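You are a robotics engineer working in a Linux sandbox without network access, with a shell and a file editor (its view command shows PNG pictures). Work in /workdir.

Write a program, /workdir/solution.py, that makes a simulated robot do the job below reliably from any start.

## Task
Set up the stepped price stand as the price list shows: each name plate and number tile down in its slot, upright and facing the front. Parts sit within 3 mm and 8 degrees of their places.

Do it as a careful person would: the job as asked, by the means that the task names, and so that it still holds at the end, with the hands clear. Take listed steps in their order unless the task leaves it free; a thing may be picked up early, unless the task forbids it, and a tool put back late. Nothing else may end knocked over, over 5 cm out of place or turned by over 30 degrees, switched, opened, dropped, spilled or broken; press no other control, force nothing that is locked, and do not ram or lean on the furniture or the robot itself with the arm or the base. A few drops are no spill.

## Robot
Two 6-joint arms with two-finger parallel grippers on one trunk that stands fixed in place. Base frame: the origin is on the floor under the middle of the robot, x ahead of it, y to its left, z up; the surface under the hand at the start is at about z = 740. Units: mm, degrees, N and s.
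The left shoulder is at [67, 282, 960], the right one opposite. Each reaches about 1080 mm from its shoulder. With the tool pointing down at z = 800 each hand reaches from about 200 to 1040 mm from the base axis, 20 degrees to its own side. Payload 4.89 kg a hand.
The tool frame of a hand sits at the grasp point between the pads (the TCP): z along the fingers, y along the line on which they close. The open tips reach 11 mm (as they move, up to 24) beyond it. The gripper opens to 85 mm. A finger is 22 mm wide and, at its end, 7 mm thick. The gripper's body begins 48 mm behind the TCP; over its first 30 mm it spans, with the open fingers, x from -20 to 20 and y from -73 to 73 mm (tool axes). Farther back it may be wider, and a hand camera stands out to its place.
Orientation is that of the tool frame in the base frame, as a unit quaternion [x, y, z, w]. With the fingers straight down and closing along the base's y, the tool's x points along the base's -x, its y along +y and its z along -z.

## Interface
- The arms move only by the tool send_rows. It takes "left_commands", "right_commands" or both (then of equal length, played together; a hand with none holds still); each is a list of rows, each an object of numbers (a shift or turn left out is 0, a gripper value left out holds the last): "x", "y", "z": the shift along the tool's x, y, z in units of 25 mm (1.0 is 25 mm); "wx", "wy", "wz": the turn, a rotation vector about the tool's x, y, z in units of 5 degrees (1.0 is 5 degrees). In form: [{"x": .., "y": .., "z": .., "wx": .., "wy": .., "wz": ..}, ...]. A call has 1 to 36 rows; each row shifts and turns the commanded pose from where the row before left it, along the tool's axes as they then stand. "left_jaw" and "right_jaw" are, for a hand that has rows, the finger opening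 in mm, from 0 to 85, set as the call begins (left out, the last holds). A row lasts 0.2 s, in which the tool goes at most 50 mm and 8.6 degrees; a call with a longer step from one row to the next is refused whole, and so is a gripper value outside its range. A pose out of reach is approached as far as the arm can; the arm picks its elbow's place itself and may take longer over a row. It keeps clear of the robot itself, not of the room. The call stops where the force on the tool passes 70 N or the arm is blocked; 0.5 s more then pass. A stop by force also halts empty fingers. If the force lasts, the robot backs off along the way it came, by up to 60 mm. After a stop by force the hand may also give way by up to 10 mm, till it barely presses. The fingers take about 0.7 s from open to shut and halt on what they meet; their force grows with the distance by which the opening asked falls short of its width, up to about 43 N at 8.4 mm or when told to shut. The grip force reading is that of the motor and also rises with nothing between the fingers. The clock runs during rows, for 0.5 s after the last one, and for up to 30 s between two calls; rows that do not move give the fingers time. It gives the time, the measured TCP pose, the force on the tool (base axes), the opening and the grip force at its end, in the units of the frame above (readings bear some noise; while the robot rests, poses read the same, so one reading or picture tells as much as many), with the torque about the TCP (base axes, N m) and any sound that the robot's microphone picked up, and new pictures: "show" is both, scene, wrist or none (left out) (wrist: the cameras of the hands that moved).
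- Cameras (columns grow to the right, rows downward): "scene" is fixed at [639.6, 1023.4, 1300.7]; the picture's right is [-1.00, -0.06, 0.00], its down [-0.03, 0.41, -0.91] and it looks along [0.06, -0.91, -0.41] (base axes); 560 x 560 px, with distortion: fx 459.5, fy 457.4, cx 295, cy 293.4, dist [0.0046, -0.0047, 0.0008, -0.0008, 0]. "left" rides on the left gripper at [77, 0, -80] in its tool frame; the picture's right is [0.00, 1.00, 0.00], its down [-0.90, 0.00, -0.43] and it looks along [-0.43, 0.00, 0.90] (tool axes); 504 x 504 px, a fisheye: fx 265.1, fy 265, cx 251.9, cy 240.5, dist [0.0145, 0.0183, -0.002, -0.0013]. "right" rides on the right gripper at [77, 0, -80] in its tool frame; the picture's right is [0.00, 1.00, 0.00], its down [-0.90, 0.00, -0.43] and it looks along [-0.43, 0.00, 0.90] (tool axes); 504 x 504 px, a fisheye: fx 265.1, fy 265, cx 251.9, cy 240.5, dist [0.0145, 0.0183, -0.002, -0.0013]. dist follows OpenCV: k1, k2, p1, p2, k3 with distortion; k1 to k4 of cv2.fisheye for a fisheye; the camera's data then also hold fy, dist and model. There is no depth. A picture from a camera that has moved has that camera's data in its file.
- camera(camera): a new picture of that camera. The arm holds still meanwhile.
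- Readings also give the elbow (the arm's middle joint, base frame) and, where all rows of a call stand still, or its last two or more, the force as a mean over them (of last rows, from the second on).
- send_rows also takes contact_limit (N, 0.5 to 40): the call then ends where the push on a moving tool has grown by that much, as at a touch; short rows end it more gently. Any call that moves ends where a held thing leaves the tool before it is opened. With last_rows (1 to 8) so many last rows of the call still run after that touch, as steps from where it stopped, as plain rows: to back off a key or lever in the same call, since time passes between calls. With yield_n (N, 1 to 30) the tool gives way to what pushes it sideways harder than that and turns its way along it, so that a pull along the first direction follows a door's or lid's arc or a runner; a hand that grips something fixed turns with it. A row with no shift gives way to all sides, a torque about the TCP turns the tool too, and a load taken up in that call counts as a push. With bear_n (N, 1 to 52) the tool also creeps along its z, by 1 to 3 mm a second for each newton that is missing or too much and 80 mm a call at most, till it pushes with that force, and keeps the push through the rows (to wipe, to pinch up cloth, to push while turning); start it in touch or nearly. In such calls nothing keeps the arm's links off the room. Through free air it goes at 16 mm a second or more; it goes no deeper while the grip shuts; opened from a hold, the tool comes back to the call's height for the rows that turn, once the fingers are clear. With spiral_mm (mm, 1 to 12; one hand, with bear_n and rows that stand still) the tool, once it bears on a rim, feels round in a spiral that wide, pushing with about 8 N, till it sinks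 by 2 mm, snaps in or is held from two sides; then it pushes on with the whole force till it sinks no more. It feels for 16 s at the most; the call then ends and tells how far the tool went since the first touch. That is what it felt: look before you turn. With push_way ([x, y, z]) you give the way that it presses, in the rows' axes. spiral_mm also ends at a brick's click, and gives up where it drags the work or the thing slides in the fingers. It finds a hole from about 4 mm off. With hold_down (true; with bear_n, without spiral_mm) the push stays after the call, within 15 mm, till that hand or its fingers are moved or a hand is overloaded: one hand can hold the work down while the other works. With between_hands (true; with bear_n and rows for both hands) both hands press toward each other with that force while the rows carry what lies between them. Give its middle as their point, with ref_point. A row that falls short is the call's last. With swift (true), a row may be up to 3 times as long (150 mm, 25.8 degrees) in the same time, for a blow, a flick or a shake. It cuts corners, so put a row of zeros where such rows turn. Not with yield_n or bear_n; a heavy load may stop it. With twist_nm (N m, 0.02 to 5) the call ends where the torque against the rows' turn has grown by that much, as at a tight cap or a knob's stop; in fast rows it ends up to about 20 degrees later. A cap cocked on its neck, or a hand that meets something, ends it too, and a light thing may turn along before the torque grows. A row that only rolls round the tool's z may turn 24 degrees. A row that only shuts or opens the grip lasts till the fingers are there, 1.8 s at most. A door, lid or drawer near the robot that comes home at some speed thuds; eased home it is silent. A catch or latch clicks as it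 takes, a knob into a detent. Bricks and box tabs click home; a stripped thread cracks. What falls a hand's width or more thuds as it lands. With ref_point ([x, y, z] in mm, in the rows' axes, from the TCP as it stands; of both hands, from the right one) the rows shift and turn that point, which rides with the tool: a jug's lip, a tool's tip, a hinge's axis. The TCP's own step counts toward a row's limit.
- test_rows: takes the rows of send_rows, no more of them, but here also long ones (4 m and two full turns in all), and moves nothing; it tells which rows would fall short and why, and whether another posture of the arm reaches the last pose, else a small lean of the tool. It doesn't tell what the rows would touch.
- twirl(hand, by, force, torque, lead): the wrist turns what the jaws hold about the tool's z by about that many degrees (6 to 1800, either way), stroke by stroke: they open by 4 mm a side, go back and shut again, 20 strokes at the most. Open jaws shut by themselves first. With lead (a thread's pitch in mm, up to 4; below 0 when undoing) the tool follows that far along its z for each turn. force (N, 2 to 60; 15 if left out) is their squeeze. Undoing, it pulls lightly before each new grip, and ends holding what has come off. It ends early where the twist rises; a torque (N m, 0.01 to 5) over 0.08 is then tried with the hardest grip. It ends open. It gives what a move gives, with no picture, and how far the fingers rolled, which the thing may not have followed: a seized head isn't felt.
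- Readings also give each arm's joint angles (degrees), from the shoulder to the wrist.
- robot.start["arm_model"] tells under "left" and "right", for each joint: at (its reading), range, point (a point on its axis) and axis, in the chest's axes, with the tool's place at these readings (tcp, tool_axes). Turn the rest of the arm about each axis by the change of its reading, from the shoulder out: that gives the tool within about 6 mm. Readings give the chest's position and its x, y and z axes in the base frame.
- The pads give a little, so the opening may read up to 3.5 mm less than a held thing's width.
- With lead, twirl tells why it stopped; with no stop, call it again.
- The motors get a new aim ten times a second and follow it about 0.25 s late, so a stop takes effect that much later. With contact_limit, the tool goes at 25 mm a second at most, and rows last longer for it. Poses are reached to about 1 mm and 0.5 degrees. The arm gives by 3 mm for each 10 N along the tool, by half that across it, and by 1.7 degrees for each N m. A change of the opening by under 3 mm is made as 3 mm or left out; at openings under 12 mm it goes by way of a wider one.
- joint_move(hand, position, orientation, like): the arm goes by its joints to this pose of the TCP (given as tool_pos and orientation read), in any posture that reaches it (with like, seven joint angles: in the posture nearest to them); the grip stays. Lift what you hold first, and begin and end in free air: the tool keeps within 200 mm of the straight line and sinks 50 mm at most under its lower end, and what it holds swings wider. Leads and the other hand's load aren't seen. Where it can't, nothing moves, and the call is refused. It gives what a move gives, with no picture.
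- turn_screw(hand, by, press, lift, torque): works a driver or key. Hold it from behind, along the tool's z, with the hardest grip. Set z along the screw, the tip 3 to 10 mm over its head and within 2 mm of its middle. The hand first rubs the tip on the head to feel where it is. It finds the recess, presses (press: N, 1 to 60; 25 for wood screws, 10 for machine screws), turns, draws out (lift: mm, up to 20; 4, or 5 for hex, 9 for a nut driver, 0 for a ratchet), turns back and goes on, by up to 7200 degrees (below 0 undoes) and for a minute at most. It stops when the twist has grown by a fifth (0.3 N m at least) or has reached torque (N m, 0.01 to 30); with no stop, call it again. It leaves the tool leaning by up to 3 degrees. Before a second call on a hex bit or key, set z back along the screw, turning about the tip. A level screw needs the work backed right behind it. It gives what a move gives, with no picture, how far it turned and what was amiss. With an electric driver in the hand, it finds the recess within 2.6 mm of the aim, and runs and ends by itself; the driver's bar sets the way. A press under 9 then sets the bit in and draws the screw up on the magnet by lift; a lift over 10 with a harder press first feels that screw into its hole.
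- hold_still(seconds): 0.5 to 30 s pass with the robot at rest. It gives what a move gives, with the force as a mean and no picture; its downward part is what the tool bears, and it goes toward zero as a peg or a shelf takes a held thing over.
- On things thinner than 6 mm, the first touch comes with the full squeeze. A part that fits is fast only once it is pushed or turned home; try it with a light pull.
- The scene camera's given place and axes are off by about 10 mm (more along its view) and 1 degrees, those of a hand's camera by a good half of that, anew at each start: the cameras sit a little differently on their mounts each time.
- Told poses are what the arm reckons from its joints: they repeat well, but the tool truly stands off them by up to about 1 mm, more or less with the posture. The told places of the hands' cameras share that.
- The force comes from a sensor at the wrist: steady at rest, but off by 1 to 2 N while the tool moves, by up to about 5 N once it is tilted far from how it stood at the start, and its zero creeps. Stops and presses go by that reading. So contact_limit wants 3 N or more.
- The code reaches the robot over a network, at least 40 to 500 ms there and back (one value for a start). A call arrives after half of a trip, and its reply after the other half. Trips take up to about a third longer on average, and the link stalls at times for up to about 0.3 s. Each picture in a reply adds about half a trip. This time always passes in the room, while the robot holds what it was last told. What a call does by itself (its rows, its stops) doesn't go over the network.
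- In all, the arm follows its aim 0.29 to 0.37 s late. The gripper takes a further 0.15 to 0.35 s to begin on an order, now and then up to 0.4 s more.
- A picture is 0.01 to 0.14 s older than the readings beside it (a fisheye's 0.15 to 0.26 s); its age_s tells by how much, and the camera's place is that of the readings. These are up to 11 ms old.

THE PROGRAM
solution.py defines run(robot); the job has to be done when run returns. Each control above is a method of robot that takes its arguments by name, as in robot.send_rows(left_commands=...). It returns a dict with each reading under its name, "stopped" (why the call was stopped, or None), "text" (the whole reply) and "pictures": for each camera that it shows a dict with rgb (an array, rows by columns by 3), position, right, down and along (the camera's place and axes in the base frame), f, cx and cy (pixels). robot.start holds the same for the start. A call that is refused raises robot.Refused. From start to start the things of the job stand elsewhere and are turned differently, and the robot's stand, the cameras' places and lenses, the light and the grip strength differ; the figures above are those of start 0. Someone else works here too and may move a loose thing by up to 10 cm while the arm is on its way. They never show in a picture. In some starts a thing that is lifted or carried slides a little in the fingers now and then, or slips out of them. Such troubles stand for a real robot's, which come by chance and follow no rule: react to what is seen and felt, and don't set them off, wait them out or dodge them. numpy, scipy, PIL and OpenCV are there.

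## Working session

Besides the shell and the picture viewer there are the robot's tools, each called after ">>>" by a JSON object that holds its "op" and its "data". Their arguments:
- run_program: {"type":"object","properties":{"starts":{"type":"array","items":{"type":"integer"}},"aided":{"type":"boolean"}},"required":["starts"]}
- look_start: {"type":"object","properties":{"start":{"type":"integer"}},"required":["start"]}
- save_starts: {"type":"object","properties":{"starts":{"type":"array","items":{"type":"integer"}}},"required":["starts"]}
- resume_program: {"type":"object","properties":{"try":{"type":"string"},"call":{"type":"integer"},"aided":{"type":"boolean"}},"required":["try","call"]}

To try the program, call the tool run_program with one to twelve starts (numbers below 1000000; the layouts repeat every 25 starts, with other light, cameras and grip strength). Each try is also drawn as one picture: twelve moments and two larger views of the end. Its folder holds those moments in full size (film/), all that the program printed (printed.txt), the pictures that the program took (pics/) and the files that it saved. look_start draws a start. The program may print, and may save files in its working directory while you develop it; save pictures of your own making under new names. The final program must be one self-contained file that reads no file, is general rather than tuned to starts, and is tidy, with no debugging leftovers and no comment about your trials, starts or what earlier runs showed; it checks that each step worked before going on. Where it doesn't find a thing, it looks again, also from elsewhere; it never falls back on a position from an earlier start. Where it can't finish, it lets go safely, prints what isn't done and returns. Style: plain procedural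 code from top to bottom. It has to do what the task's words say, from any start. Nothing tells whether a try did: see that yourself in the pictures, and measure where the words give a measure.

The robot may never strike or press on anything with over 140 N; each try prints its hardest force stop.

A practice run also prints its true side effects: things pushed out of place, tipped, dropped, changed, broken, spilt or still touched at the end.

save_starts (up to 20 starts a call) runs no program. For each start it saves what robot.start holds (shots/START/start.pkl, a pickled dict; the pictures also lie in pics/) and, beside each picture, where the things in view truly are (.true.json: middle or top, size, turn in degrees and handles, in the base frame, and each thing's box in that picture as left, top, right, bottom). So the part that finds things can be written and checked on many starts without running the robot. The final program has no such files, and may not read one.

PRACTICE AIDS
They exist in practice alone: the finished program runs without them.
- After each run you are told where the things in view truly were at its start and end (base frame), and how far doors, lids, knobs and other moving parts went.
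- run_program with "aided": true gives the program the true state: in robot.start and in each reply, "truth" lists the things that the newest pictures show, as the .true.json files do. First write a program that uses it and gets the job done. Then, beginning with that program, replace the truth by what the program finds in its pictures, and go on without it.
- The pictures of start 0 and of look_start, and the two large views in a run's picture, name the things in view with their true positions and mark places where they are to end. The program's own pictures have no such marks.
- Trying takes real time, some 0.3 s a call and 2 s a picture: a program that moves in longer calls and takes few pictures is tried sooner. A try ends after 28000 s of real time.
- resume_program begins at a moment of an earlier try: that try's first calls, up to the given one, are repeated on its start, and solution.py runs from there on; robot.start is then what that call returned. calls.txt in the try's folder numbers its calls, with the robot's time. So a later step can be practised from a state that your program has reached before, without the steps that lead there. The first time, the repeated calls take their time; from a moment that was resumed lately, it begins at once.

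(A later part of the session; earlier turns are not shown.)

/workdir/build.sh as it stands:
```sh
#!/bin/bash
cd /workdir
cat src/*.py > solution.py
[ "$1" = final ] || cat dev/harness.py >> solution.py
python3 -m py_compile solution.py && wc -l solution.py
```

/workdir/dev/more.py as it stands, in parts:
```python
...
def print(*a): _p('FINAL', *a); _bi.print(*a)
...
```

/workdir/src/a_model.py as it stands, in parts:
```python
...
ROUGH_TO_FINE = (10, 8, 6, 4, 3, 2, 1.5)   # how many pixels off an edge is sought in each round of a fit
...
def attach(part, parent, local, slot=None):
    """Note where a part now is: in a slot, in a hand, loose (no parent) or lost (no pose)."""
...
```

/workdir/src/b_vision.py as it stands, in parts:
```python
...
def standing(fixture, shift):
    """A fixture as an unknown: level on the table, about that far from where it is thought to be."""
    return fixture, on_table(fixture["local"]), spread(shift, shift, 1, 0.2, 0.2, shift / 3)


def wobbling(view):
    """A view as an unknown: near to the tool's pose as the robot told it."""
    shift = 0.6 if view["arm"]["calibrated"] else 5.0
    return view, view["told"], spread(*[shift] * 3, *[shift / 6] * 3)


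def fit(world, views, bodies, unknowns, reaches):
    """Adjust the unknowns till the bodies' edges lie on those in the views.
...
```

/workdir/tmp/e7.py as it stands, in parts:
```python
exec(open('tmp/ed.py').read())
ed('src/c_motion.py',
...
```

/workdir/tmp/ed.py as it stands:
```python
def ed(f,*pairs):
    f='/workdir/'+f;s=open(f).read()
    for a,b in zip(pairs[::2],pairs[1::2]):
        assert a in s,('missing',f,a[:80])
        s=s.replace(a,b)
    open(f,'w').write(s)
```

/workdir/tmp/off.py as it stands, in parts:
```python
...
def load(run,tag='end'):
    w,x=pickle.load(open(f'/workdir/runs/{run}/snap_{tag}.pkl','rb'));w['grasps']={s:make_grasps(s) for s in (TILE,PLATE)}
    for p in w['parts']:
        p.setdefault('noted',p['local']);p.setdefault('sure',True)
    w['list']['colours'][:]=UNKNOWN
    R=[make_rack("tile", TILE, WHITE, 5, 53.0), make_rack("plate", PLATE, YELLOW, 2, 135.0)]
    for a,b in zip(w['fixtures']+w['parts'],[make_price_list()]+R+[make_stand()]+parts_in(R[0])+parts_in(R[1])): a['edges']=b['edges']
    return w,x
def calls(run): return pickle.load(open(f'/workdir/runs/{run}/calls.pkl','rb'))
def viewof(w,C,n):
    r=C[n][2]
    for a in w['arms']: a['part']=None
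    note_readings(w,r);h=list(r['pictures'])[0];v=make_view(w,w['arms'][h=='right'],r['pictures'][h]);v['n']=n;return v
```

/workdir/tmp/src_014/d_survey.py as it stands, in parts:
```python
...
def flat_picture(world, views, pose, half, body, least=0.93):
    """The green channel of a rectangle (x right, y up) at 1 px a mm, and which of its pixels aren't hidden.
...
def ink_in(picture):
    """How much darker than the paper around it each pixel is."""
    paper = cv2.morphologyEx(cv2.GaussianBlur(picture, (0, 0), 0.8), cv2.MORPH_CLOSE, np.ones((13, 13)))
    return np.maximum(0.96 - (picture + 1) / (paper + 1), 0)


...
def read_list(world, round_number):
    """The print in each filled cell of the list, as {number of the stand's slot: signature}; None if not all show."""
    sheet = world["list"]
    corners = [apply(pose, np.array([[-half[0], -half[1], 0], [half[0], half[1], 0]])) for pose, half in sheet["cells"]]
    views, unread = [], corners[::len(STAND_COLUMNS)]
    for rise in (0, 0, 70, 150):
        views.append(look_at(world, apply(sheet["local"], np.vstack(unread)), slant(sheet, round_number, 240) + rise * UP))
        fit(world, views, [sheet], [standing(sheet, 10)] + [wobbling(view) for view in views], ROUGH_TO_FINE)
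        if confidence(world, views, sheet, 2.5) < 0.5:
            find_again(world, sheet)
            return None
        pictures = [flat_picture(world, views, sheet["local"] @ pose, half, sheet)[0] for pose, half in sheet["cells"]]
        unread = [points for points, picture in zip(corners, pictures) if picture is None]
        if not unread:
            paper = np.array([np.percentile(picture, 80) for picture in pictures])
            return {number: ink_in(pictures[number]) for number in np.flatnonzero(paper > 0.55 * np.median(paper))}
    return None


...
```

```bash
cd /workdir && cat src/f_handle.py src/g_run.py
```

```text
# ---------------------------------------------------------------- handling

def approach(world, arm, goal, holder):
    """Go to a pose over the holder, with a look before sinking near the stand. Gives the view from there, or None."""
    stops = [goal]
    if goal[2, 3] < TABLE + 210 and clearance((goal @ hand_boxes(arm["jaw"]))[None], leeway(world), 20) < 20:
        stops.insert(0, lifted_to(arm, goal, TABLE + 230))
    for stop in stops:
        if not travel(world, arm, stop):
            return None
        view = take_view(world, arm)
        if not holders_in_place(world, view, holder):
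            return None
    for each in world["holders"]:
        each["just_found"] = False
    return view


def measure_in_hand(world, view, part):
    """Fit the held part to the view, which shows it edge on. Gives True if it still sits as it was gripped."""
    gripped = part["noted"]
    axes = block_diag(gripped[:3, :3], gripped[:3, :3])
    down = unit(-part["parent"]["local"][2, :3] * (1, 0, 1))
    results = [(0.4, gripped)]
    for slide in np.arange(0, 31, 3.0):
        expected = part["local"] = frame(slide * down) @ gripped
        doubt = spread(0.5 + slide / 15, 0.3, 0.5 + slide / 15, 0.3, 0.5 + slide / 6, 0.3)
        doubt[:3, :3] += 9 * np.outer(down, down)
        fit(world, [view], [part], [(part, expected, axes.T @ doubt @ axes)], (5, 3, 2, 1.5))
        results.append(((agreement(world, [view], [part], 1.0) or 0.0) - slide / 300, part["local"]))
    score, part["local"] = max(results, key=lambda result: result[0])
    return score > 0.75 and norm(part["local"][:3, 3] - gripped[:3, 3]) < 3


def feel_in_hand(world, part, rest):
    """Touch the slot's rim with the held part, and find the slide and turn that fit both the touch and a view."""
    arm, gripped = part["parent"], part["noted"]
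    on_rim = frame(rest["depth"] * UP - 7 * rest["parent"]["local"][:3, 1]) @ pose_of(rest)
    top, bottom = (raised(on_rim @ inv(gripped), height) for height in (HOVER - rest["depth"], -5))
    way = np.concatenate([line(arm["aim"], top, 4), line(top, bottom, 2.5)])
    touched, tool = send(world, arm, way, contact_limit=5)["stopped"], arm["local"]
    send(world, arm, line(arm["aim"], raised(arm["aim"], 15), 8))
    view = take_view(world, arm)
    if not touched or arm["part"] is None:
        return
    downs = -blend(pose_of(arm["origin"]) @ inv(gripped), tool, np.linspace(0, 1, 3))[:, 2, :3] * (1, 0, 1)
    slips = np.array([(*slide * unit(down), 0, turn, 0) for down in np.unique(downs.round(1), axis=0)
                      for slide in range(32) for turn in range(-16, 17) if abs(turn) <= 1.5 * slide])
    poses = frame(gripped[:3, 3] + slips[:, :3], slips[:, 3:]) @ frame(-gripped[:3, 3]) @ gripped
    poses[:, 1, 3] = part["local"][1, 3]
    lowest = [apply(pose, part["edges"][:, :3])[..., 2].min(-1) for pose in (tool @ poses, raised(on_rim, 0.4))]
    scores = -0.05 * (lowest[0] - lowest[1]) ** 2 - np.abs(slips).sum(1) / 400
    likeliest = np.argsort(-scores)[:150]
    for number in likeliest:
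        part["local"] = poses[number]
        scores[number] += np.mean([agreement(world, [view], [part], tolerance) or 0.0 for tolerance in (0.7, 1.5, 3)])
    part["local"] = poses[likeliest[scores[likeliest].argmax()]]


def let_go(world, arm):
    """Open the fingers from a grip and draw them back."""
    arm["part"] = None
    send(world, arm, [arm["aim"]], jaw=arm["grasp"]["width"] + SLACK)
    send(world, arm, line(arm["aim"], backed(arm["aim"], HOVER), 16))


def grip(world, arm, part, grasp):
    """Look at the part from just above it, go down and shut the fingers on it. Gives True if they hold it."""
    if not arm["calibrated"]:
        calibrate(world, arm)
    arm["grasp"] = grasp
    send(world, arm, [arm["aim"]], jaw=grasp["width"] + SLACK)
    view = approach(world, arm, backed(pose_of(part) @ grasp["pose"], HOVER), part["parent"])
    if view is None:
        return False
    if part_in_place(world, [view], part):
        tool = pose_of(part) @ grasp["pose"]
        near = backed(tool, HOVER - 12)
        send(world, arm, np.concatenate([line(arm["aim"], near, 5), line(near, tool, 5)]), contact_limit=10)
        if norm(arm["local"][:3, 3] - tool[:3, 3]) < 4:
            send(world, arm, [arm["aim"]], jaw=0)
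            if abs(arm["jaw"] - grasp["width"]) < 3.6:
                # The pads square and centre the part, but along them it stays where it stood.
                held = inv(grasp["pose"])
                held[[0, 2], 3] = (inv(arm["local"]) @ pose_of(part))[[0, 2], 3]
                arm.update(part=part, origin=make_rest(part["parent"], part["noted"], part["slot"]))
                attach(part, arm, held)
                return True
        let_go(world, arm)
    give_up_for_lost(part)
    return False


def put_down(world, arm, rest):
    """Carry the held part to the rest, feel it home and let go. Gives False if it is still held or got lost."""
    part = arm["part"]
    failures = 0
    for _ in range(6):
        if arm["part"] is None:
            break
        view = approach(world, arm, raised(pose_of(rest) @ inv(part["local"]), HOVER), rest["parent"])
        if view is None or arm["part"] is None:
            continue
        slid = arm["grasp"]["width"] == 2 * part["size"][1] and not measure_in_hand(world, view, part)
        if rest["depth"] and (slid or failures):
            feel_in_hand(world, part, rest)
            if arm["part"] is None:
                break
        tool, unslid = pose_of(rest) @ inv([part["local"], part["noted"]])
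        above = raised(tool, max(height_over(part, rest) - 8, rest["depth"] + 10))
        below = raised(tool, min(unslid[2, 3] - tool[2, 3], 0) - 2)
        send(world, arm, np.concatenate([line(arm["aim"], above, 4), line(above, below, 4)]), contact_limit=12)
        if arm["part"] is not None and rest["depth"] and 4 < height_over(part, rest) < rest["depth"] + 8:
            send(world, arm, [arm["aim"]] * 3, bear_n=8, spiral_mm=4, push_way=(-arm["aim"][2, :3]).tolist())
        # A part that sticks again and again is left standing in the slot's mouth, to be seen and gripped anew.
        enough = max(3 + rest["depth"] / 3, (rest["depth"] - 3) * (failures > 1))
        if arm["part"] is not None and height_over(part, rest) < enough:
            attach(part, rest["parent"], rest["local"], rest["slot"])
            let_go(world, arm)
            return True
        failures += 1
    return False


def free_hand(world, arm):
    """Put a part that is still held back where it came from, or else down on what is under it."""
    if arm["part"] is not None:
        with contextlib.suppress(RuntimeError):
            put_down(world, arm, arm["origin"])
    if arm["part"] is not None:
        way = outline_points(arm["part"])[:, 2].min() - TABLE
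        send(world, arm, line(arm["aim"], raised(arm["aim"], -way), 4), contact_limit=6)
    if arm["part"] is not None:
        give_up_for_lost(arm["part"])
        let_go(world, arm)


def can_slide(world, rack, goal):
    """Whether a rack can slide to the goal without coming close to the other things."""
    others = [fixture["local"] @ fixture["boxes"] for fixture in world["fixtures"] if fixture is not rack]
    way = np.concatenate([[rack["local"]], line(rack["local"], goal, 10)])
    gaps = clearance(way[:, None] @ rack["boxes"], np.concatenate(others), 12)
    return gaps.min() > gaps[0] - 1


def slide_rack(world, rack, goal):
    """Take a rack by one of the parts in it and slide it to the goal. Gives False if no hand can."""
    start, choices = rack["local"], []
    way = unit(goal[:3, 3] - start[:3, 3])
    for arm, part in itertools.product(world["arms"], parts_in(rack)):
        grasps = world["grasps"][part["size"]]
        lever = np.cross(apply(pose_of(part), grasps["pose"][:, :3, 3]) - start[:3, 3], way)[:, 2]
        total = np.where(grasps["area"] > 400, 0.4 * np.abs(lever) + 20 * arm["parked"], np.inf)
        for pose in (goal, start):
            rack["local"] = pose
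            total = total + grasp_costs(world, arm, part, pose_of(part))
        choices.append((total.min(), arm, part, grasp_of(world, part, total.argmin())))
    cost, arm, part, grasp = min(choices, key=lambda choice: choice[0], default=(np.inf, None, None, None))
    if np.isfinite(cost) and grip(world, arm, part, grasp):
        end, origin = on_table(goal) @ inv(on_table(rack["local"])) @ arm["aim"], arm["origin"]
        send(world, arm, line(arm["aim"], end, 5), contact_limit=30)
        rack["local"] = on_table(arm["local"] @ inv(grasp["pose"]) @ inv(origin["local"]))
        attach(part, rack, origin["local"], origin["slot"])
        let_go(world, arm)
        find_again(world, rack)
    return np.isfinite(cost)


def draw_near(world, part, slot):
    """Slide a part's rack toward the robot, no farther than need be, if the part can then be brought to the slot."""
    rack, start = part["parent"], part["parent"]["local"]
    if rack["home"] is None:
        rack["home"] = on_table(start)
    choices = []
    for aside, forward in itertools.product((-20, 0, 20, 40), (20, 40, 60, 80, 100)):
        goal = rack["home"] @ frame((-aside * np.sign(start[:3, 0] @ start[:3, 3]), -forward, 0))
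        if (inv(start) @ goal)[1, 3] < -12 and can_slide(world, rack, goal):
            rack["local"] = goal
            cost = min(grasp_costs(world, arm, part, pose_of(part)).min() for arm in world["arms"])
            choices.append((cost + 0.25 * np.hypot(aside, forward), goal))
            rack["local"] = start
    for cost, goal in sorted(choices, key=lambda choice: choice[0])[::3]:
        rack["local"] = goal
        helps = np.isfinite(cost) and plan_move(world, part, slot, []) is not None
        rack["local"] = start
        if helps and slide_rack(world, rack, goal):
            return True
    return False


def put_racks_back(world):
    """Return each rack that was drawn near, as far as a hand reaches."""
    for rack, share in itertools.product(world["racks"], (1.0, 1.0, 0.9, 0.8, 0.65)):
        if rack["home"] is not None and norm(rack["local"][:2, 3] - rack["home"][:2, 3]) > 15:
            goal = blend(on_table(rack["local"]), rack["home"], share)
            if can_slide(world, rack, goal):
                slide_rack(world, rack, goal)


def nudge(world, part):
    """Drag a loose part toward freer ground with the shut finger tips pressed on it. Gives False if no hand can."""
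    random, pose, choices = world["random"], pose_of(part), []
    solid, others = pose @ part["boxes"], known_boxes(world, part)[0]
    middle = np.mean([holder["local"][:3, 3] for holder in world["holders"]], axis=0)
    for arm in world["arms"] * 150:
        sky = apply(pose, random.uniform(-0.4, 0.4, (1, 3)) * TILE)[0] + 200 * UP
        spot = sky - ray_hits(sky, -UP[None], solid)[0] * UP
        tool = pointing_down(spot, random.uniform(0, 360), random.normal(0, 15)) @ frame(-tip_reach(0) * UP)
        way = frame(np.outer(np.linspace(0, random.uniform(15, 50), 4), turned(2, random.uniform(0, 360))[:3, 0]))
        tools = np.concatenate([[raised(tool, HOVER)], way @ raised(tool, 2)])
        if free_poses(arm, tools, hand_boxes(0, 1.0), obstacles_for(world, arm, part), 0).all():
            gaps = clearance(raised(way, 4)[:, None] @ solid, others, 0)
            if gaps.min() > gaps[0] - 3:
                cost = min(80, grasp_costs(world, arm, part, rested(world, part, way[-1:] @ pose)[0]).min())
                cost += norm(tools[-1, :3, 3] - middle) / 4 + 100 * tool[2, 2] + 10 * arm["parked"]
                choices.append((cost, arm, tool, way[-1]))
    if not choices:
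        return False
    _, arm, tool, shift = min(choices, key=lambda choice: choice[0])
    if not arm["calibrated"]:
        calibrate(world, arm)
    send(world, arm, [arm["aim"]], jaw=0)
    if approach(world, arm, raised(tool, HOVER), part["parent"]) is not None:
        if send(world, arm, line(arm["aim"], raised(tool, -3), 4), contact_limit=5)["stopped"]:
            send(world, arm, line(arm["aim"], shift @ arm["aim"], 3), bear_n=6, push_way=(-tool[2, :3]).tolist())
        send(world, arm, line(arm["aim"], raised(arm["aim"], HOVER), 16))
        give_up_for_lost(part)
    return True


def is_set(part, slot):
    return part["slot"] is slot and np.allclose(part["noted"], slot["local"], atol=0.01)


def set_part(world, part, slot):
    """Bring a part into its slot from wherever it is, unless no way there is found."""
    misses, nudges = [], 0
    for _ in range(20):
        if (not is_located(part) and not find_part(world, part)) or is_set(part, slot):
            return
        if not is_clear(world, part, make_rest(slot["parent"], slot["local"], slot)):
            return
        move = plan_move(world, part, slot, misses)
        if move is None:
            if any(part["parent"] is rack for rack in world["racks"]) and draw_near(world, part, slot):
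                continue
            nudges += 1
            if part["slot"] is None and nudges < 3 and nudge(world, part):
                continue
            return
        arm, grasp, rest = move
        misses.append((arm, pose_of(part) @ grasp["pose"]))
        if grip(world, arm, part, grasp):
            misses.clear()
            send(world, arm, line(arm["aim"], raised(arm["aim"], HOVER), 12))
            if put_down(world, arm, rest):
                inspect(world, rest["parent"], rest["local"][:3, 3], 5, [0] if part["sure"] else [0, 180])
            free_hand(world, arm)


# ---------------------------------------------------------------- the job

def make_world(robot):
    sheet, stand = make_price_list(), make_stand()
    racks = [make_rack("tile", TILE, WHITE, 5, 53.0), make_rack("plate", PLATE, YELLOW, 2, 135.0)]
    world = {"robot": robot, "list": sheet, "stand": stand, "racks": racks, "holders": racks + [stand],
             "fixtures": [sheet] + racks + [stand], "parts": parts_in(racks[0]) + parts_in(racks[1]),
             "arms": [make_arm(robot.start, "left", 1), make_arm(robot.start, "right", -1)],
             "grasps": {size: make_grasps(size) for size in (TILE, PLATE)}, "random": np.random.default_rng(0)}
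    note_readings(world, robot.start)
    for arm in world["arms"]:
        arm["aim"] = arm["local"]
    return world


def attempt(step, world, *arguments):
    """Do a step and give its result; if it can't go on, say why and give None."""
    try:
        return step(world, *arguments)
    except (RuntimeError, world["robot"].Refused) as trouble:
        print("Trouble:", trouble)
        return None


def survey(world):
    """Find the things and read them. Gives the jobs."""
    find_fixtures(world)
    calibrate(world, next(arm for arm in world["arms"] if not arm["parked"]))
    return read_jobs(world)


def inspect_stand(world):
    """Check all that stands in the stand once more, a quarter at a time."""
    for slots in np.reshape(world["stand"]["slots"], (2, -1)):
        for size, radius in ((PLATE, 40), (TILE, 75)):
            centre = np.mean([slot["local"][:3, 3] for slot in slots if slot["size"] == size], axis=0)
            inspect(world, world["stand"], centre, radius, [0])


def report(world, jobs):
    undone = [] if jobs else ["no part is set"]
    for part, slot in jobs:
        if not (is_set(part, slot) and part["sure"]):
            number = [each is slot for each in slot["parent"]["slots"]].index(True) + 1
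            undone.append(f"the {part['name']} for slot {number} of the {slot['parent']['name']}, from its front left")
    for rack in world["racks"]:
        if rack["home"] is not None and norm(rack["local"][:2, 3] - rack["home"][:2, 3]) > 40:
            undone.append(f"the {rack['name']} isn't back in its place")
    print("Not done: " + "; ".join(undone) if undone else "The stand shows the price list.")


def run(robot):
    world = make_world(robot)
    jobs = attempt(survey, world) or []
    for _ in range(4):
        if all(is_set(part, slot) for part, slot in jobs):
            break
        for size in (PLATE, TILE):
            for part, slot in jobs:
                if part["size"] == size:
                    attempt(set_part, world, part, slot)
                    for arm in world["arms"]:
                        attempt(free_hand, world, arm)
            attempt(put_racks_back, world)
        attempt(inspect_stand, world)
    for arm in world["arms"]:
        attempt(park, world, arm)
    report(world, jobs)
```

```bash
cd /workdir && cat > tmp/t33.py <<'E'
exec(open('tmp/off.py').read())
import re
ims=[]
for d in sorted(glob.glob('runs/01[2-9]*')):
    run=d[5:];s=open(d+'/log.txt').read().split('> read_list')[-1].split('< read_list')[0];N=[int(n) for n in re.findall(r'= view(\d+)',s)]
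    w,x=load(run);C=calls(run);V=[viewof(w,C,n) for n in N];S=w['list']
    if run!='016_start10':
        for p in w['parts']: attach(p,None,None)
    fit(w,V,[S],[standing(S,10)]+[wobbling(v) for v in V],ROUGH_TO_FINE)
    P=[flat_picture(w,V,S['local']@pose,half,S,.5)[0] for pose,half in S['cells']]
    paper=np.array([np.percentile(p,80) for p in P]);r=paper/np.median(paper)
    pr=np.array([(ink_in(p)>0.15).mean() for p in P]); sd=np.array([np.ptp(np.percentile(p,(4,80))) for p in P]);sd=sd/np.median(sd)
    print(run,int(np.median(paper)),'empty %.2f'%r[1],np.sort(np.delete(r,1))[:2].round(2),'| ink %.2f'%pr[1],np.sort(np.delete(pr,1))[:2].round(2),'| contrast %.2f'%sd[1],np.sort(np.delete(sd,1))[:2].round(2))
E
python3 tmp/t33.py; python3 tmp/rec.py '016*' | uniq | head -80
```

```text
012_start23 103 empty 0.16 [0.68 0.69] | ink 0.03 [0.18 0.2 ] | contrast 0.04 [0.61 0.64]
012_start26 254 empty 0.24 [0.73 0.76] | ink 0.00 [0.17 0.19] | contrast 0.02 [0.71 0.72]
012_start3 181 empty 0.22 [0.78 0.82] | ink 0.00 [0.17 0.19] | contrast 0.02 [0.71 0.72]
012_start51 108 empty 0.19 [0.75 0.76] | ink 0.00 [0.17 0.19] | contrast 0.02 [0.66 0.67]
012_start7 248 empty 0.21 [0.65 0.69] | ink 0.00 [0.17 0.19] | contrast 0.03 [0.64 0.68]
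012_start9 207 empty 0.25 [0.82 0.9 ] | ink 0.00 [0.17 0.19] | contrast 0.01 [0.83 0.83]
013_start0 245 empty 0.22 [0.75 0.76] | ink 0.00 [0.17 0.19] | contrast 0.02 [0.65 0.66]
013_start1 181 empty 0.17 [0.67 0.71] | ink 0.00 [0.17 0.19] | contrast 0.02 [0.56 0.57]
013_start3 173 empty 0.21 [0.75 0.79] | ink 0.00 [0.17 0.19] | contrast 0.02 [0.69 0.7 ]
013_start4 164 empty 0.22 [0.68 0.72] | ink 0.00 [0.17 0.19] | contrast 0.03 [0.61 0.63]
014_start0 252 empty 0.21 [0.72 0.74] | ink 0.00 [0.17 0.19] | contrast 0.02 [0.63 0.63]
014_start1 204 empty 0.17 [0.58 0.62] | ink 0.00 [0.17 0.19] | contrast 0.02 [0.5 0.5]
014_start6 232 empty 0.20 [0.67 0.67] | ink 0.00 [0.17 0.19] | contrast 0.01 [0.63 0.64]
014_start7 254 empty 0.22 [0.63 0.67] | ink 0.00 [0.17 0.19] | contrast 0.02 [0.63 0.66]
015_start19 206 empty 0.20 [0.74 0.74] | ink 0.00 [0.17 0.19] | contrast 0.03 [0.72 0.73]
015_start2 254 empty 0.27 [0.72 0.79] | ink 0.00 [0.17 0.19] | contrast 0.04 [0.71 0.75]
015_start21 236 empty 0.24 [0.8 0.8] | ink 0.00 [0.17 0.19] | contrast 0.02 [0.73 0.74]
015_start5 191 empty 0.27 [0.86 0.87] | ink 0.00 [0.17 0.19] | contrast 0.03 [0.83 0.84]
016_start10 181 empty 0.17 [0.51 0.65] | ink 0.00 [0.17 0.19] | contrast 0.05 [0.53 0.65]
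016_start17 215 empty 0.19 [0.67 0.69] | ink 0.00 [0.17 0.19] | contrast 0.02 [0.61 0.61]
016_start8 217 empty 0.16 [0.62 0.65] | ink 0.00 [0.17 0.19] | contrast 0.03 [0.59 0.6 ]
== 016_start10
== 016_start17
COXINHA#17 
    l6>stand[0, 0, 0] gT10 INJ !50 pF S61:0.98 z784  plateR S69:0.98 z784  plateR FT[0.59,-1.00,-0.85,-1.00] COXINHA#17 
    l6>stand[0, 0, 0] gT7 H79:1.00[0.1, -0.1, -14.9, 0.1, -6.5, -0.0][0.0]None !80 !83 pT set_part=True
MARMITEX#19 
    l6>stand[0, 0, 0] gT0 INJ !118 pF S129:1.00 z743  None [ 0.5 0. -0.6] 90/90.0 S135:0.93 z743  None [ 0.4 0.1 -0.6] 90/90.0 FT[0.00,0.91,0.00,-0.99] MARMITEX#19 
    l52>plate rack[-90, 0, 0] gT0 pT 
    l52>plate rack[0, -90, 0] gT45 pT 
    l6>stand[0, 0, 0] gT45 pT set_part=True
== 016_start8
MARMITEX#19 
    NOPLAN 
    l6>stand[0, 0, 0] gT0 draw_near=True 
    l6>stand[0, 0, 0] gT30 INJ !100 pF S111:0.98 z784  plateR [ 0.5 -1. 0.3] 0/0.5 S119:0.94 z784  plateR [-0.4 1.1 0.2] 0/0.4 FT[0.89,-0.01,-0.99,-0.11] MARMITEX#19 
    l6>plate rack[0, 0, 0] gF16 S137:0.90 z785  plateR [-0.3 -1.2 -0.6] 0/0.2 S146:0.94 z784  plateR [ 0.3 1.1 -0.3] 0/0.4 FT[0.93,-0.02,-0.99,-0.03] MARMITEX#19 
    l6>plate rack[0, 0, 0] gT15 H155:1.00[0.0, 0.1, -1.5, -0.1, 0.0, 0.0][0.2, -0.3, 2.1]0/0.2 pT 
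    l6>stand[0, 0, 0] gT16 H172:1.00[-0.1, -0.5, -0.9, 0.0, -0.7, -0.1][-0.3, 0.4, -2.5]2/0.8 pT set_part=True
0#0 
    l6>stand[0, 0, 0] gT0 pT set_part=True
```

```bash
cd /workdir && cat tmp/ed.py && python3 - <<'E'
exec(open('tmp/ed.py').read())
ed('src/d_survey.py','''            paper = np.array([np.percentile(picture, 80) for picture in pictures])
            return {number: ink_in(pictures[number]) for number in np.flatnonzero(paper > 0.55 * np.median(paper))}
''','''            contrasts = np.array([np.ptp(np.percentile(picture, (4, 80))) for picture in pictures])
            filled = np.flatnonzero(contrasts > 0.2 * np.median(contrasts))
            return {number: ink_in(pictures[number]) for number in filled}
''')
E
grep -n "contrasts" src/d_survey.py; grep -h -E "FAKESLIDE|FELT" runs/016_start17/log.txt runs/016_start8/log.txt | cut -c1-200
```

```text
def ed(f,*pairs):
    f='/workdir/'+f;s=open(f).read()
    for a,b in zip(pairs[::2],pairs[1::2]):
        assert a in s,('missing',f,a[:80])
        s=s.replace(a,b)
    open(f,'w').write(s)
186:            contrasts = np.array([np.ptp(np.percentile(picture, (4, 80))) for picture in pictures])
187:            filled = np.flatnonzero(contrasts > 0.2 * np.median(contrasts))
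  FAKESLIDE [  0.    0.  -12.7   0.   -9.5   0. ]
  FAKESLIDE [ -0.   -0.  -15.6   0.   -7.    0. ]
    < feel_in_hand  COXINHA#17 rest(stand [-84. -77.  38.   0.   0.   0.])  = None FELT [  0.   -0.1 -15.    0.   -6.    0. ]  t=252 cpu=0.4
  FAKESLIDE [ -0.   -0.  -15.8   0.   -7.9   0. ]
    < feel_in_hand  X-SALADA#18 rest(stand [-84. -32.  70.   0.   0.   0.])  = None FELT [  0.  -0. -13.   0. -10.   0.] TRUE-est [-0.6 -0.4 -1.4] tilt 8/10.2 t=302 cpu=0.4
  FAKESLIDE [  0.    0.  -15.4   0.   -8.    0. ]
    < feel_in_hand  2#5 rest(stand [ 90. -77.  38.   0.   0.   0.])  = None FELT [  0.   -0.1 -15.    0.   -7.    0. ]  t=669 cpu=0.4
  FAKESLIDE [  0.    0.  -13.3   0.   -8.2   0. ]
    < feel_in_hand  5#9 rest(stand [126. -77.  38.   0.   0.   0.])  = None FELT [  0.   -0.3 -13.    0.   -7.    0. ]  t=720 cpu=0.4
  FAKESLIDE [  0.    0.  -10.7   0.   -6.3   0. ]
    < feel_in_hand  3#6 rest(stand [ 42. -32.  70.   0.   0.   0.])  = None FELT [  0.   -0.4 -10.    0.   -6.    0. ] TRUE-est [-0.2 -0.2 -0.7] tilt 6/6.1 t=818 cpu=0.4
  FAKESLIDE [ 0.   0.  -7.1 -0.   4.1 -0. ]
  FAKESLIDE [ 0.   0.  -9.8 -0.   6.3 -0. ]
    < feel_in_hand  9#14 rest(stand [ 42.  13. 102.   0.   0.   0.])  = None FELT [ 0.  -0.3 -9.  -0.   5.   0. ] TRUE-est [0.6 0.4 0.1] tilt 7/5.0 t=1014 cpu=0.5
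  FAKESLIDE [  0.    0.  -13.1  -0.    9.9  -0. ]
    < feel_in_hand  6#10 rest(stand [  6.  58. 134.   0.   0.   0.])  = None FELT [  0.   -0.3 -13.   -0.    9.   -0. ] TRUE-est [-0.4  0.3  0.8] tilt 10/9.0 t=1142 cpu=0.4
  FAKESLIDE [  0.    0.  -12.1  -0.    6.2  -0. ]
    < feel_in_hand  9#13 rest(stand [ 90.  58. 134.   0.   0.   0.])  = None FELT [  0.  -0. -13.  -0.   9.  -0.] TRUE-est [-0.9 -0.7  0.3] tilt 6/8.8 t=1226 cpu=0.5
  FAKESLIDE [ 0.   0.  -4.   0.  -0.9  0. ]
    < feel_in_hand  0#0 rest(stand [126.  58. 134.   0.   0.   0.])  = None FELT [-0.1 -0.  -5.   0.  -1.   0. ] TRUE-est [-1.7  0.3  0.7] tilt 0/0.8 t=1274 cpu=0.4
    < feel_in_hand  X-SALADA#18 rest(stand [-84. -32.  70.   0.   0.   0.])  = None FELT [ 0.  -0.6  0.   0.   0.   0. ] TRUE-est [0.7 1.3 0. ] tilt 0/0.1 t=208 cpu=0.4
  FAKESLIDE [ 0.   0.  -3.5  0.  -1.  -0. ]
  FAKESLIDE [  0.    0.  -15.3  -0.    5.   -0. ]
    < feel_in_hand  8#12 rest(stand [ 90. -32.  70.   0.   0.   0.])  = None FELT [  0.   -0.5 -15.   -0.    5.    0. ] TRUE-est [ 1.2  0.6 -0.2] tilt 5/5.3 t=829 cpu=0.4
  FAKESLIDE [  0.    0.  -14.3   0.   -1.9   0. ]
    < feel_in_hand  1#3 rest(stand [  6.  13. 102.   0.   0.   0.])  = None FELT [  0.   -0.6 -13.    0.   -1.    0. ] TRUE-est [ 0.   0.9 -0.7] tilt 2/1.1 t=917 cpu=0.4
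  FAKESLIDE [ 0.   0.  -9.4 -0.   9.2  0. ]
    < feel_in_hand  5#8 rest(stand [ 90.  13. 102.   0.   0.   0.])  = None FELT [ 0.  -0.6 -9.  -0.   7.   0. ] TRUE-est [0.9 1.2 0.3] tilt 9/7.2 t=1004 cpu=0.4
  FAKESLIDE [  0.    0.  -11.3  -0.    8.8  -0. ]
    < feel_in_hand  4#7 rest(stand [ 42.  58. 134.   0.   0.   0.])  = None FELT [  0.   -0.5 -10.   -0.    9.   -0. ] TRUE-est [ 0.3  0.5 -0.2] tilt 9/9.1 t=1132 cpu=0.4
```

```bash
cd /workdir && cat dev/harness.py && cat dev/more.py && cat tmp/sm.py && ls dev runs | head -80
```

```text
# ======== development harness (not part of the final program)
import pickle as _pk, time as _tm, builtins as _bi, traceback as _tb, os as _os
np.set_printoptions(suppress=True, precision=2, linewidth=200)
_log = open('log.txt', 'w')
class _S: pass
_S.depth = 0; _S.calls = []; _S.views = 0; _S.last = None; _S.world = None; _S.hook = None
def _p(*a): _bi.print('  ' * _S.depth + ' '.join(str(x) for x in a), file=_log, flush=True)
def _sh(x):
    if isinstance(x, dict):
        if 'fixtures' in x: return ''
        if 'label' in x: return x['label']
        if 'name' in x: return x['name']
        if 'told' in x: return 'view%s' % x.get('n')
        if 'depth' in x and 'local' in x: return 'rest(%s %s)' % (_sh(x['parent']), twist(x['local']).round())
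        if 'width' in x and 'pose' in x: return 'grasp(%s %s)' % (x['width'], twist(x['pose']).round())
        return 'dict%d' % len(x)
    if isinstance(x, np.ndarray):
        if x.shape == (4, 4): return str(twist(x).round(1))
        return str(x.round(2)) if x.size <= 6 else 'arr%s' % (x.shape,)
    if isinstance(x, (list, tuple)): return '[' + ','.join(_sh(y) for y in x) + ']' if len(x) < 7 else 'list%d' % len(x)
    if isinstance(x, (float, np.floating)): return '%.2f' % x
    return str(x)
def _wrap(name, post=None, brief=False):
    if name not in globals(): return
    f = globals()[name]
    def g(*a, **k):
        head = name + ' ' + ' '.join(_sh(x) for x in a) + ' ' + ' '.join('%s=%s' % (n, _sh(x)) for n, x in k.items())
        if not brief: _p('>', head)
        _S.depth += 1; t = _tm.process_time()
        try: r = f(*a, **k)
        finally: _S.depth -= 1
        _p('<', head if brief else name, '=', _sh(r), post(r, *a, **k) if post else '', 't=%.0f cpu=%.1f' % (_S.last['time'], _tm.process_time() - t))
        return r
    globals()[name] = g
class _Rec:
    def __init__(s, r): s.r = r; s.start = r.start; s.Refused = r.Refused; _S.last = r.start; _S.calls.append(('start', {}, r.start))
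    def __getattr__(s, n):
        def f(**k):
            r = _S.hook(s.r, n, k) if _S.hook else getattr(s.r, n)(**k)
            _S.calls.append((n, k, r))
            if 'time' in r: _S.last = r
            if r.get('truth'): _S.truth = r['truth']
            if r.get('stopped') or r.get('heard') or 'bear_n' in k:
                h = 'left' if 'left_commands' in k else 'right'
                _p('! call', len(_S.calls) - 1, 'SPIRAL' if 'spiral_mm' in k else '', (r.get('stopped') or '')[:70], r.get('heard') or '', r[h + '_tool_pos'], r[h + '_force'], r[h + '_gripper_width'])
            return r
        return f
def _snap(world, tag, **extra):
    w = {k: v for k, v in world.items() if k not in ('robot', 'grasps')}
    _pk.dump((w, extra), open('snap_%s.pkl' % tag, 'wb'))
def _draw(w, v, tag=''):
    z = 2
    im = cv2.resize(np.clip(v['rgb'] * 1.2, 0, 255).astype('u1'), None, fx=z, fy=z, interpolation=cv2.INTER_CUBIC)
    B = [b for b in w['fixtures'] + w['parts'] if is_located(b)]
    e = visible_edges(w, v, B)[0] if B else []
    if len(e):
        m, _ = measure_edges(v, e, 2)
        for p, k in zip(project(v, e[:, :3]), m): cv2.circle(im, tuple(int(q) for q in np.rint((p + .5) * z - .5)), 1 if abs(k) < 1.5 else 2, (0, 255, 0) if abs(k) < 1.5 else (255, 0, 255), -1)
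    cv2.putText(im, '%s %s' % (v.get('n'), tag), (5, 25), 0, .8, (0, 255, 0), 2)
    cv2.imwrite('v%03d.jpg' % v.get('n', 999), im[:, :, ::-1], [cv2.IMWRITE_JPEG_QUALITY, 88])
_S.pending = []
def _flush(w, tag=''):
    for v in _S.pending: _draw(w, v, tag)
    _S.pending = []
    return ''
_tv = take_view
def take_view(world, arm):
    v = _tv(world, arm); v['n'] = len(_S.calls) - 1; _S.pending.append(v); return v
def _fx(w): return ' | '.join('%s %s' % (f['name'], twist(f['local'])[[0, 1, 2, 5]].round(1)) for f in w['fixtures'] if is_located(f))
_NAMES = list('000112345567899') + ['CHOPP', 'QUILO', 'COXINHA', 'X-SALADA', 'MARMITEX', 'PASTEL']
_WANT = ['COXINHA', None, '7', '2', '5', 'X-SALADA', '1', '3', '8', '0', 'MARMITEX', '1', '9', '5', '0', 'QUILO', '6', '4', '9', '0']
def _jobs(r, w):
    _flush(w)
    got = [None] * 20
    for part, slot in r[:19]: got[[s is slot for s in w['stand']['slots']].index(True)] = part['label'].split('#')[0]
    return 'READ_OK' if got == _WANT else 'READ_WRONG %s' % got
def _cells(r, w, *a):
    _flush(w, 'list')
    if not r or any(p['ink'] is None for p in w['parts']): return ''
    good, margin = [], []
    for n, ink in r.items():
        s = [(likeness(p['ink'], ink, np.arange(1.05, 1.45, 0.015)), p['label'].split('#')[0] == _WANT[n]) for p in w['parts'] if p['size'] == w['stand']['slots'][n]['size']]
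        good.append(min([x for x, ok in s if ok], default=-1)); margin.append(good[-1] - max(x for x, ok in s if not ok))
    return 'LIKE min %.2f margin %.2f' % (min(good), min(margin))
def _world(r, *a):
    _S.world = r
    for i, (p, n) in enumerate(zip(r['parts'], _NAMES)): p['label'] = '%s#%d' % (n, i)
    return ''
def _true(part):
    T = [t for t in getattr(_S, 'truth', []) if sorted(t['size']) == sorted(2 * x for x in part['size'])]
    if not T or not is_located(part): return ''
    P = pose_of(part); t = min(T, key=lambda t: norm(t['centre'] - P[:3, 3])); d = P[:3, :3].T @ (t['centre'] - P[:3, 3])
    return 'TRUE-est %s tilt %s/%.1f' % (d.round(1), t['tilt'], np.degrees(np.arccos(min(1, P[2, 2])))) if norm(d) < 28 else ''
_wrap('make_world', _world, True)
_wrap('confidence', None, True)
_wrap('look_at', lambda r, w, p, o, *a, **k: '%s stray %s lean %.0f' % (r['arm']['name'], (camera_of(r)[:3, 3] - p.mean(0) - o).round(), np.degrees(np.arccos(min(1, -r['local'][2, 2])))), True)
_wrap('locate', lambda r, w, *a: _flush(w, 'locate') + _fx(w))
_wrap('find_again')
_wrap('calibrate', lambda r, w, a: _flush(w, 'cal') + 'MOUNT %s %s' % (twist(inv(camera_mount()) @ a['mount']['local']), _fx(w)))
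_wrap('read_rack', lambda r, w, *a: _flush(w, 'rack') + _fx(w))
_wrap('read_list', _cells)
_wrap('read_jobs', _jobs)
if _os.path.exists('/workdir/dev/more.py'): exec(open('/workdir/dev/more.py').read())
_run = run
def run(robot):
    if robot.start.get('truth'): _p('TRUTH', [(t['name'][:12], t['centre'], t['yaw']) for t in robot.start['truth'] if t['name'][:11] in ('stepped pri', 'number four', 'burger name')])
    try: _run(_Rec(robot))
    except Exception: _p(_tb.format_exc()); print('EXC', _tb.format_exc()[-300:])
    finally:
        if _S.world: _flush(_S.world); _snap(_S.world, 'end')
        _pk.dump(_S.calls, open('calls.pkl', 'wb'))
_wrap('set_part', lambda r, w, p, s: _flush(w) + 'SET=%s ' % is_set(p, s) + _true(p))
_wrap('plan_move', None, True)
_wrap('grip', lambda r, w, a, p, g: _flush(w, 'grip') + 'jaw %.1f lean %.0f' % (a['jaw'], np.degrees(np.arccos(min(1, -a['local'][2, 2])))), True)
_wrap('put_down', None, True)
_wrap('part_in_place', lambda r, w, v, p: _flush(w, 'part') + '%s %s %s' % (_sh(agreement(w, v, [p], 2.0)), twist(inv(p['noted']) @ p['local'])[:4].round(1), _true(p)), True)
_mih = measure_in_hand
def measure_in_hand(world, view, part):
    a = part['noted']; r = _mih(world, view, part)
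    _p('INHAND', _sh(view), _sh(agreement(world, [view], [part], 1.0) or 0.0), twist(inv(a) @ part['local']).round(1), _true(part)); _flush(world, 'hand')
    _S.hands.append((view['n'], view['arm']['name'], view['arm']['mount']['local'], a, part['label'], [f['local'] for f in world['fixtures']], [pose_of(p) if is_located(p) else None for p in world['parts']]))
    _pk.dump(_S.hands, open('hands.pkl', 'wb'))
    return r
_wrap('feel_in_hand', lambda r, w, p, s: _flush(w, 'feel') + ('FELT %s %s' % (twist(inv(p['noted']) @ p['local']).round(1), _true(p)) if is_located(p) else ''), True)
_S.hands = []
_wrap('find_part', lambda r, w, p: _flush(w, 'find') + _true(p))
_wrap('slide_rack', lambda r, w, *a: _fx(w))
_wrap('draw_near')
_wrap('nudge')
_wrap('inspect_stand')
_sp = seek_part
def seek_part(world, views, part, *a):
    _snap(world, 'lost%d' % len(_S.calls), views=views, part=part, args=a, truth=sum([_S.calls[v['n']][2].get('truth') or [] for v in views], []))
    r = _sp(world, views, part, *a)
    _p('SEEK', len(_S.calls), r, *([_sh(pose_of(part)), _sh(agreement(world, views, [part], 1.5)), 'slot' if part['slot'] else '', _sh(part['parent']), _true(part)] if r else []))
    return r
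_id = identify
def identify(world, views, part):
    s = [print_shown(world, views, part, f, part['ink']) for f in FLIPS]; was = part['sure']; P = pose_of(part)
    _id(world, views, part)
    _p('FRONT' if not (was and part['sure'] and s[0] > .5) else 'PRINT', part['sure'], _sh(s), part['label'], '' if is_located(part) and norm(pose_of(part)[:3, 3] - P[:3, 3]) < 6 else 'SWAP')
def print(*a): _p('FINAL', *a); _bi.print(*a)
if _os.path.exists('/workdir/dev/inject.py'): exec(open('/workdir/dev/inject.py').read())
_hip = holders_in_place
def holders_in_place(world, view, nearest=None):
    r = _hip(world, view, nearest)
    _p('HOLD', _sh(view), r, *['[%s] %s %s  = %s' % (int(view['local'][2, 3]), h['name'], '2.00' if h is nearest else 'far', _sh(agreement(world, [view], [h] + parts_in(h), *((2.0, 10) if h is nearest else (4.0, 120))))) for h in world['holders']])
    return r
import sys,re,glob
for d in sorted(sum([glob.glob('/workdir/runs/'+a) for a in sys.argv[1:]],[])):
    s=open(d+'/log.txt').read();a,_,b=s.partition('read_jobs =')
    like=re.findall(r'LIKE min (\S+) margin (\S+)',a)
    conf={k:min([float(x) for x in re.findall(r'\] '+k+r' 2.00  = ([\d.]+)',b)],default=-1) for k in ('stand','tile rack','plate rack')};conf['far']=min([float(x) for x in re.findall(r'far  = ([\d.]+)',b)],default=-1)
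    pip=[float(x) for x in re.findall(r'part_in_place.* = \w+ ([\d.]+)',b)]
    ih=re.findall(r'INHAND view(\d+) (\S+) \[(.*?)\](?: TRUE-est \[(.*?)\] tilt (\S+))?',b);odd=[]
    for n,sc,tw,tr,ti in ih:
        tw=[float(x) for x in tw.split()];tr=[float(x) for x in tr.split()] or [0]
        if float(sc)<.6 or max(map(abs,tw))>2.2 or max(map(abs,tr))>1.8: odd.append(f'{n}:{sc} x{tw[0]} z{tw[2]} r{tw[4]} err{tr} {ti}')
    print(d.split('/')[-1],b[:16].split()[1:2],like,'conf',list(conf.values()),'part',min(pip,default=-1),'set',len(re.findall('SET=True',b)),'/',len(re.findall('> set_part',b)),'spiral',b.count('SPIRAL'),'again',a.count('> find_again'),b.count('> find_again'),'lost',b.count('> find_part'),'EXC'*('Traceback' in s),re.findall(r't=(\d+)',s)[-1],' '.join(re.findall('FINAL.*',s)))
    if odd: print('    ','; '.join(odd))
dev:
base.py
e1.py
e2.py
e3.py
e4.py
harness.py
inject.py
inject_drop.py
inject_nudge.py
inject_slide.py
more.py

runs:
012_start23
012_start26
012_start3
012_start51
012_start7
012_start9
013_start0
013_start1
013_start3
013_start4
014_start0
014_start1
014_start6
014_start7
015_start19
015_start2
015_start21
015_start5
016_start10
016_start17
016_start8
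```

```bash
cd /workdir && mv dev/inject.py tmp/inject_all.py && awk 'length > 118 {print FILENAME":"FNR": "length}' src/*.py && ./build.sh final && python3 - <<'E'
import ast,re
s=open('/workdir/solution.py').read();t=ast.parse(s)
names=[n.name for n in t.body if isinstance(n,ast.FunctionDef)]
for n in t.body:
    if isinstance(n,ast.Assign):
        names+=[x.id for x in ast.walk(n.targets[0]) if isinstance(x,ast.Name)]
print('unused',[n for n in names if len(re.findall(r'\b'+n+r'\b',s))<2])
for f in t.body:
    if isinstance(f,ast.FunctionDef):
        st={x.id for x in ast.walk(f) if isinstance(x,ast.Name) and isinstance(x.ctx,ast.Store)}|{a.arg for a in f.args.args}
        ld={x.id for x in ast.walk(f) if isinstance(x,ast.Name) and isinstance(x.ctx,ast.Load)}
        if st-ld-{'_'}: print(f.name,'unused',st-ld-{'_'})
        if st&set(names): print(f.name,'shadows',st&set(names))
E
```

```text
src/b_vision.py:73: 121
src/c_motion.py:38: 120
src/c_motion.py:98: 119
src/c_motion.py:109: 121
src/d_survey.py:130: 119
src/d_survey.py:150: 123
src/d_survey.py:175: 120
src/d_survey.py:178: 123
src/d_survey.py:183: 119
src/e_z_lost.py:50: 119
src/e_z_lost.py:74: 120
src/e_z_lost.py:158: 121
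src/g_run.py:45: 119
1681 solution.py
unused ['run']
make_stand shadows {'line'}
find_edges shadows {'line'}
```

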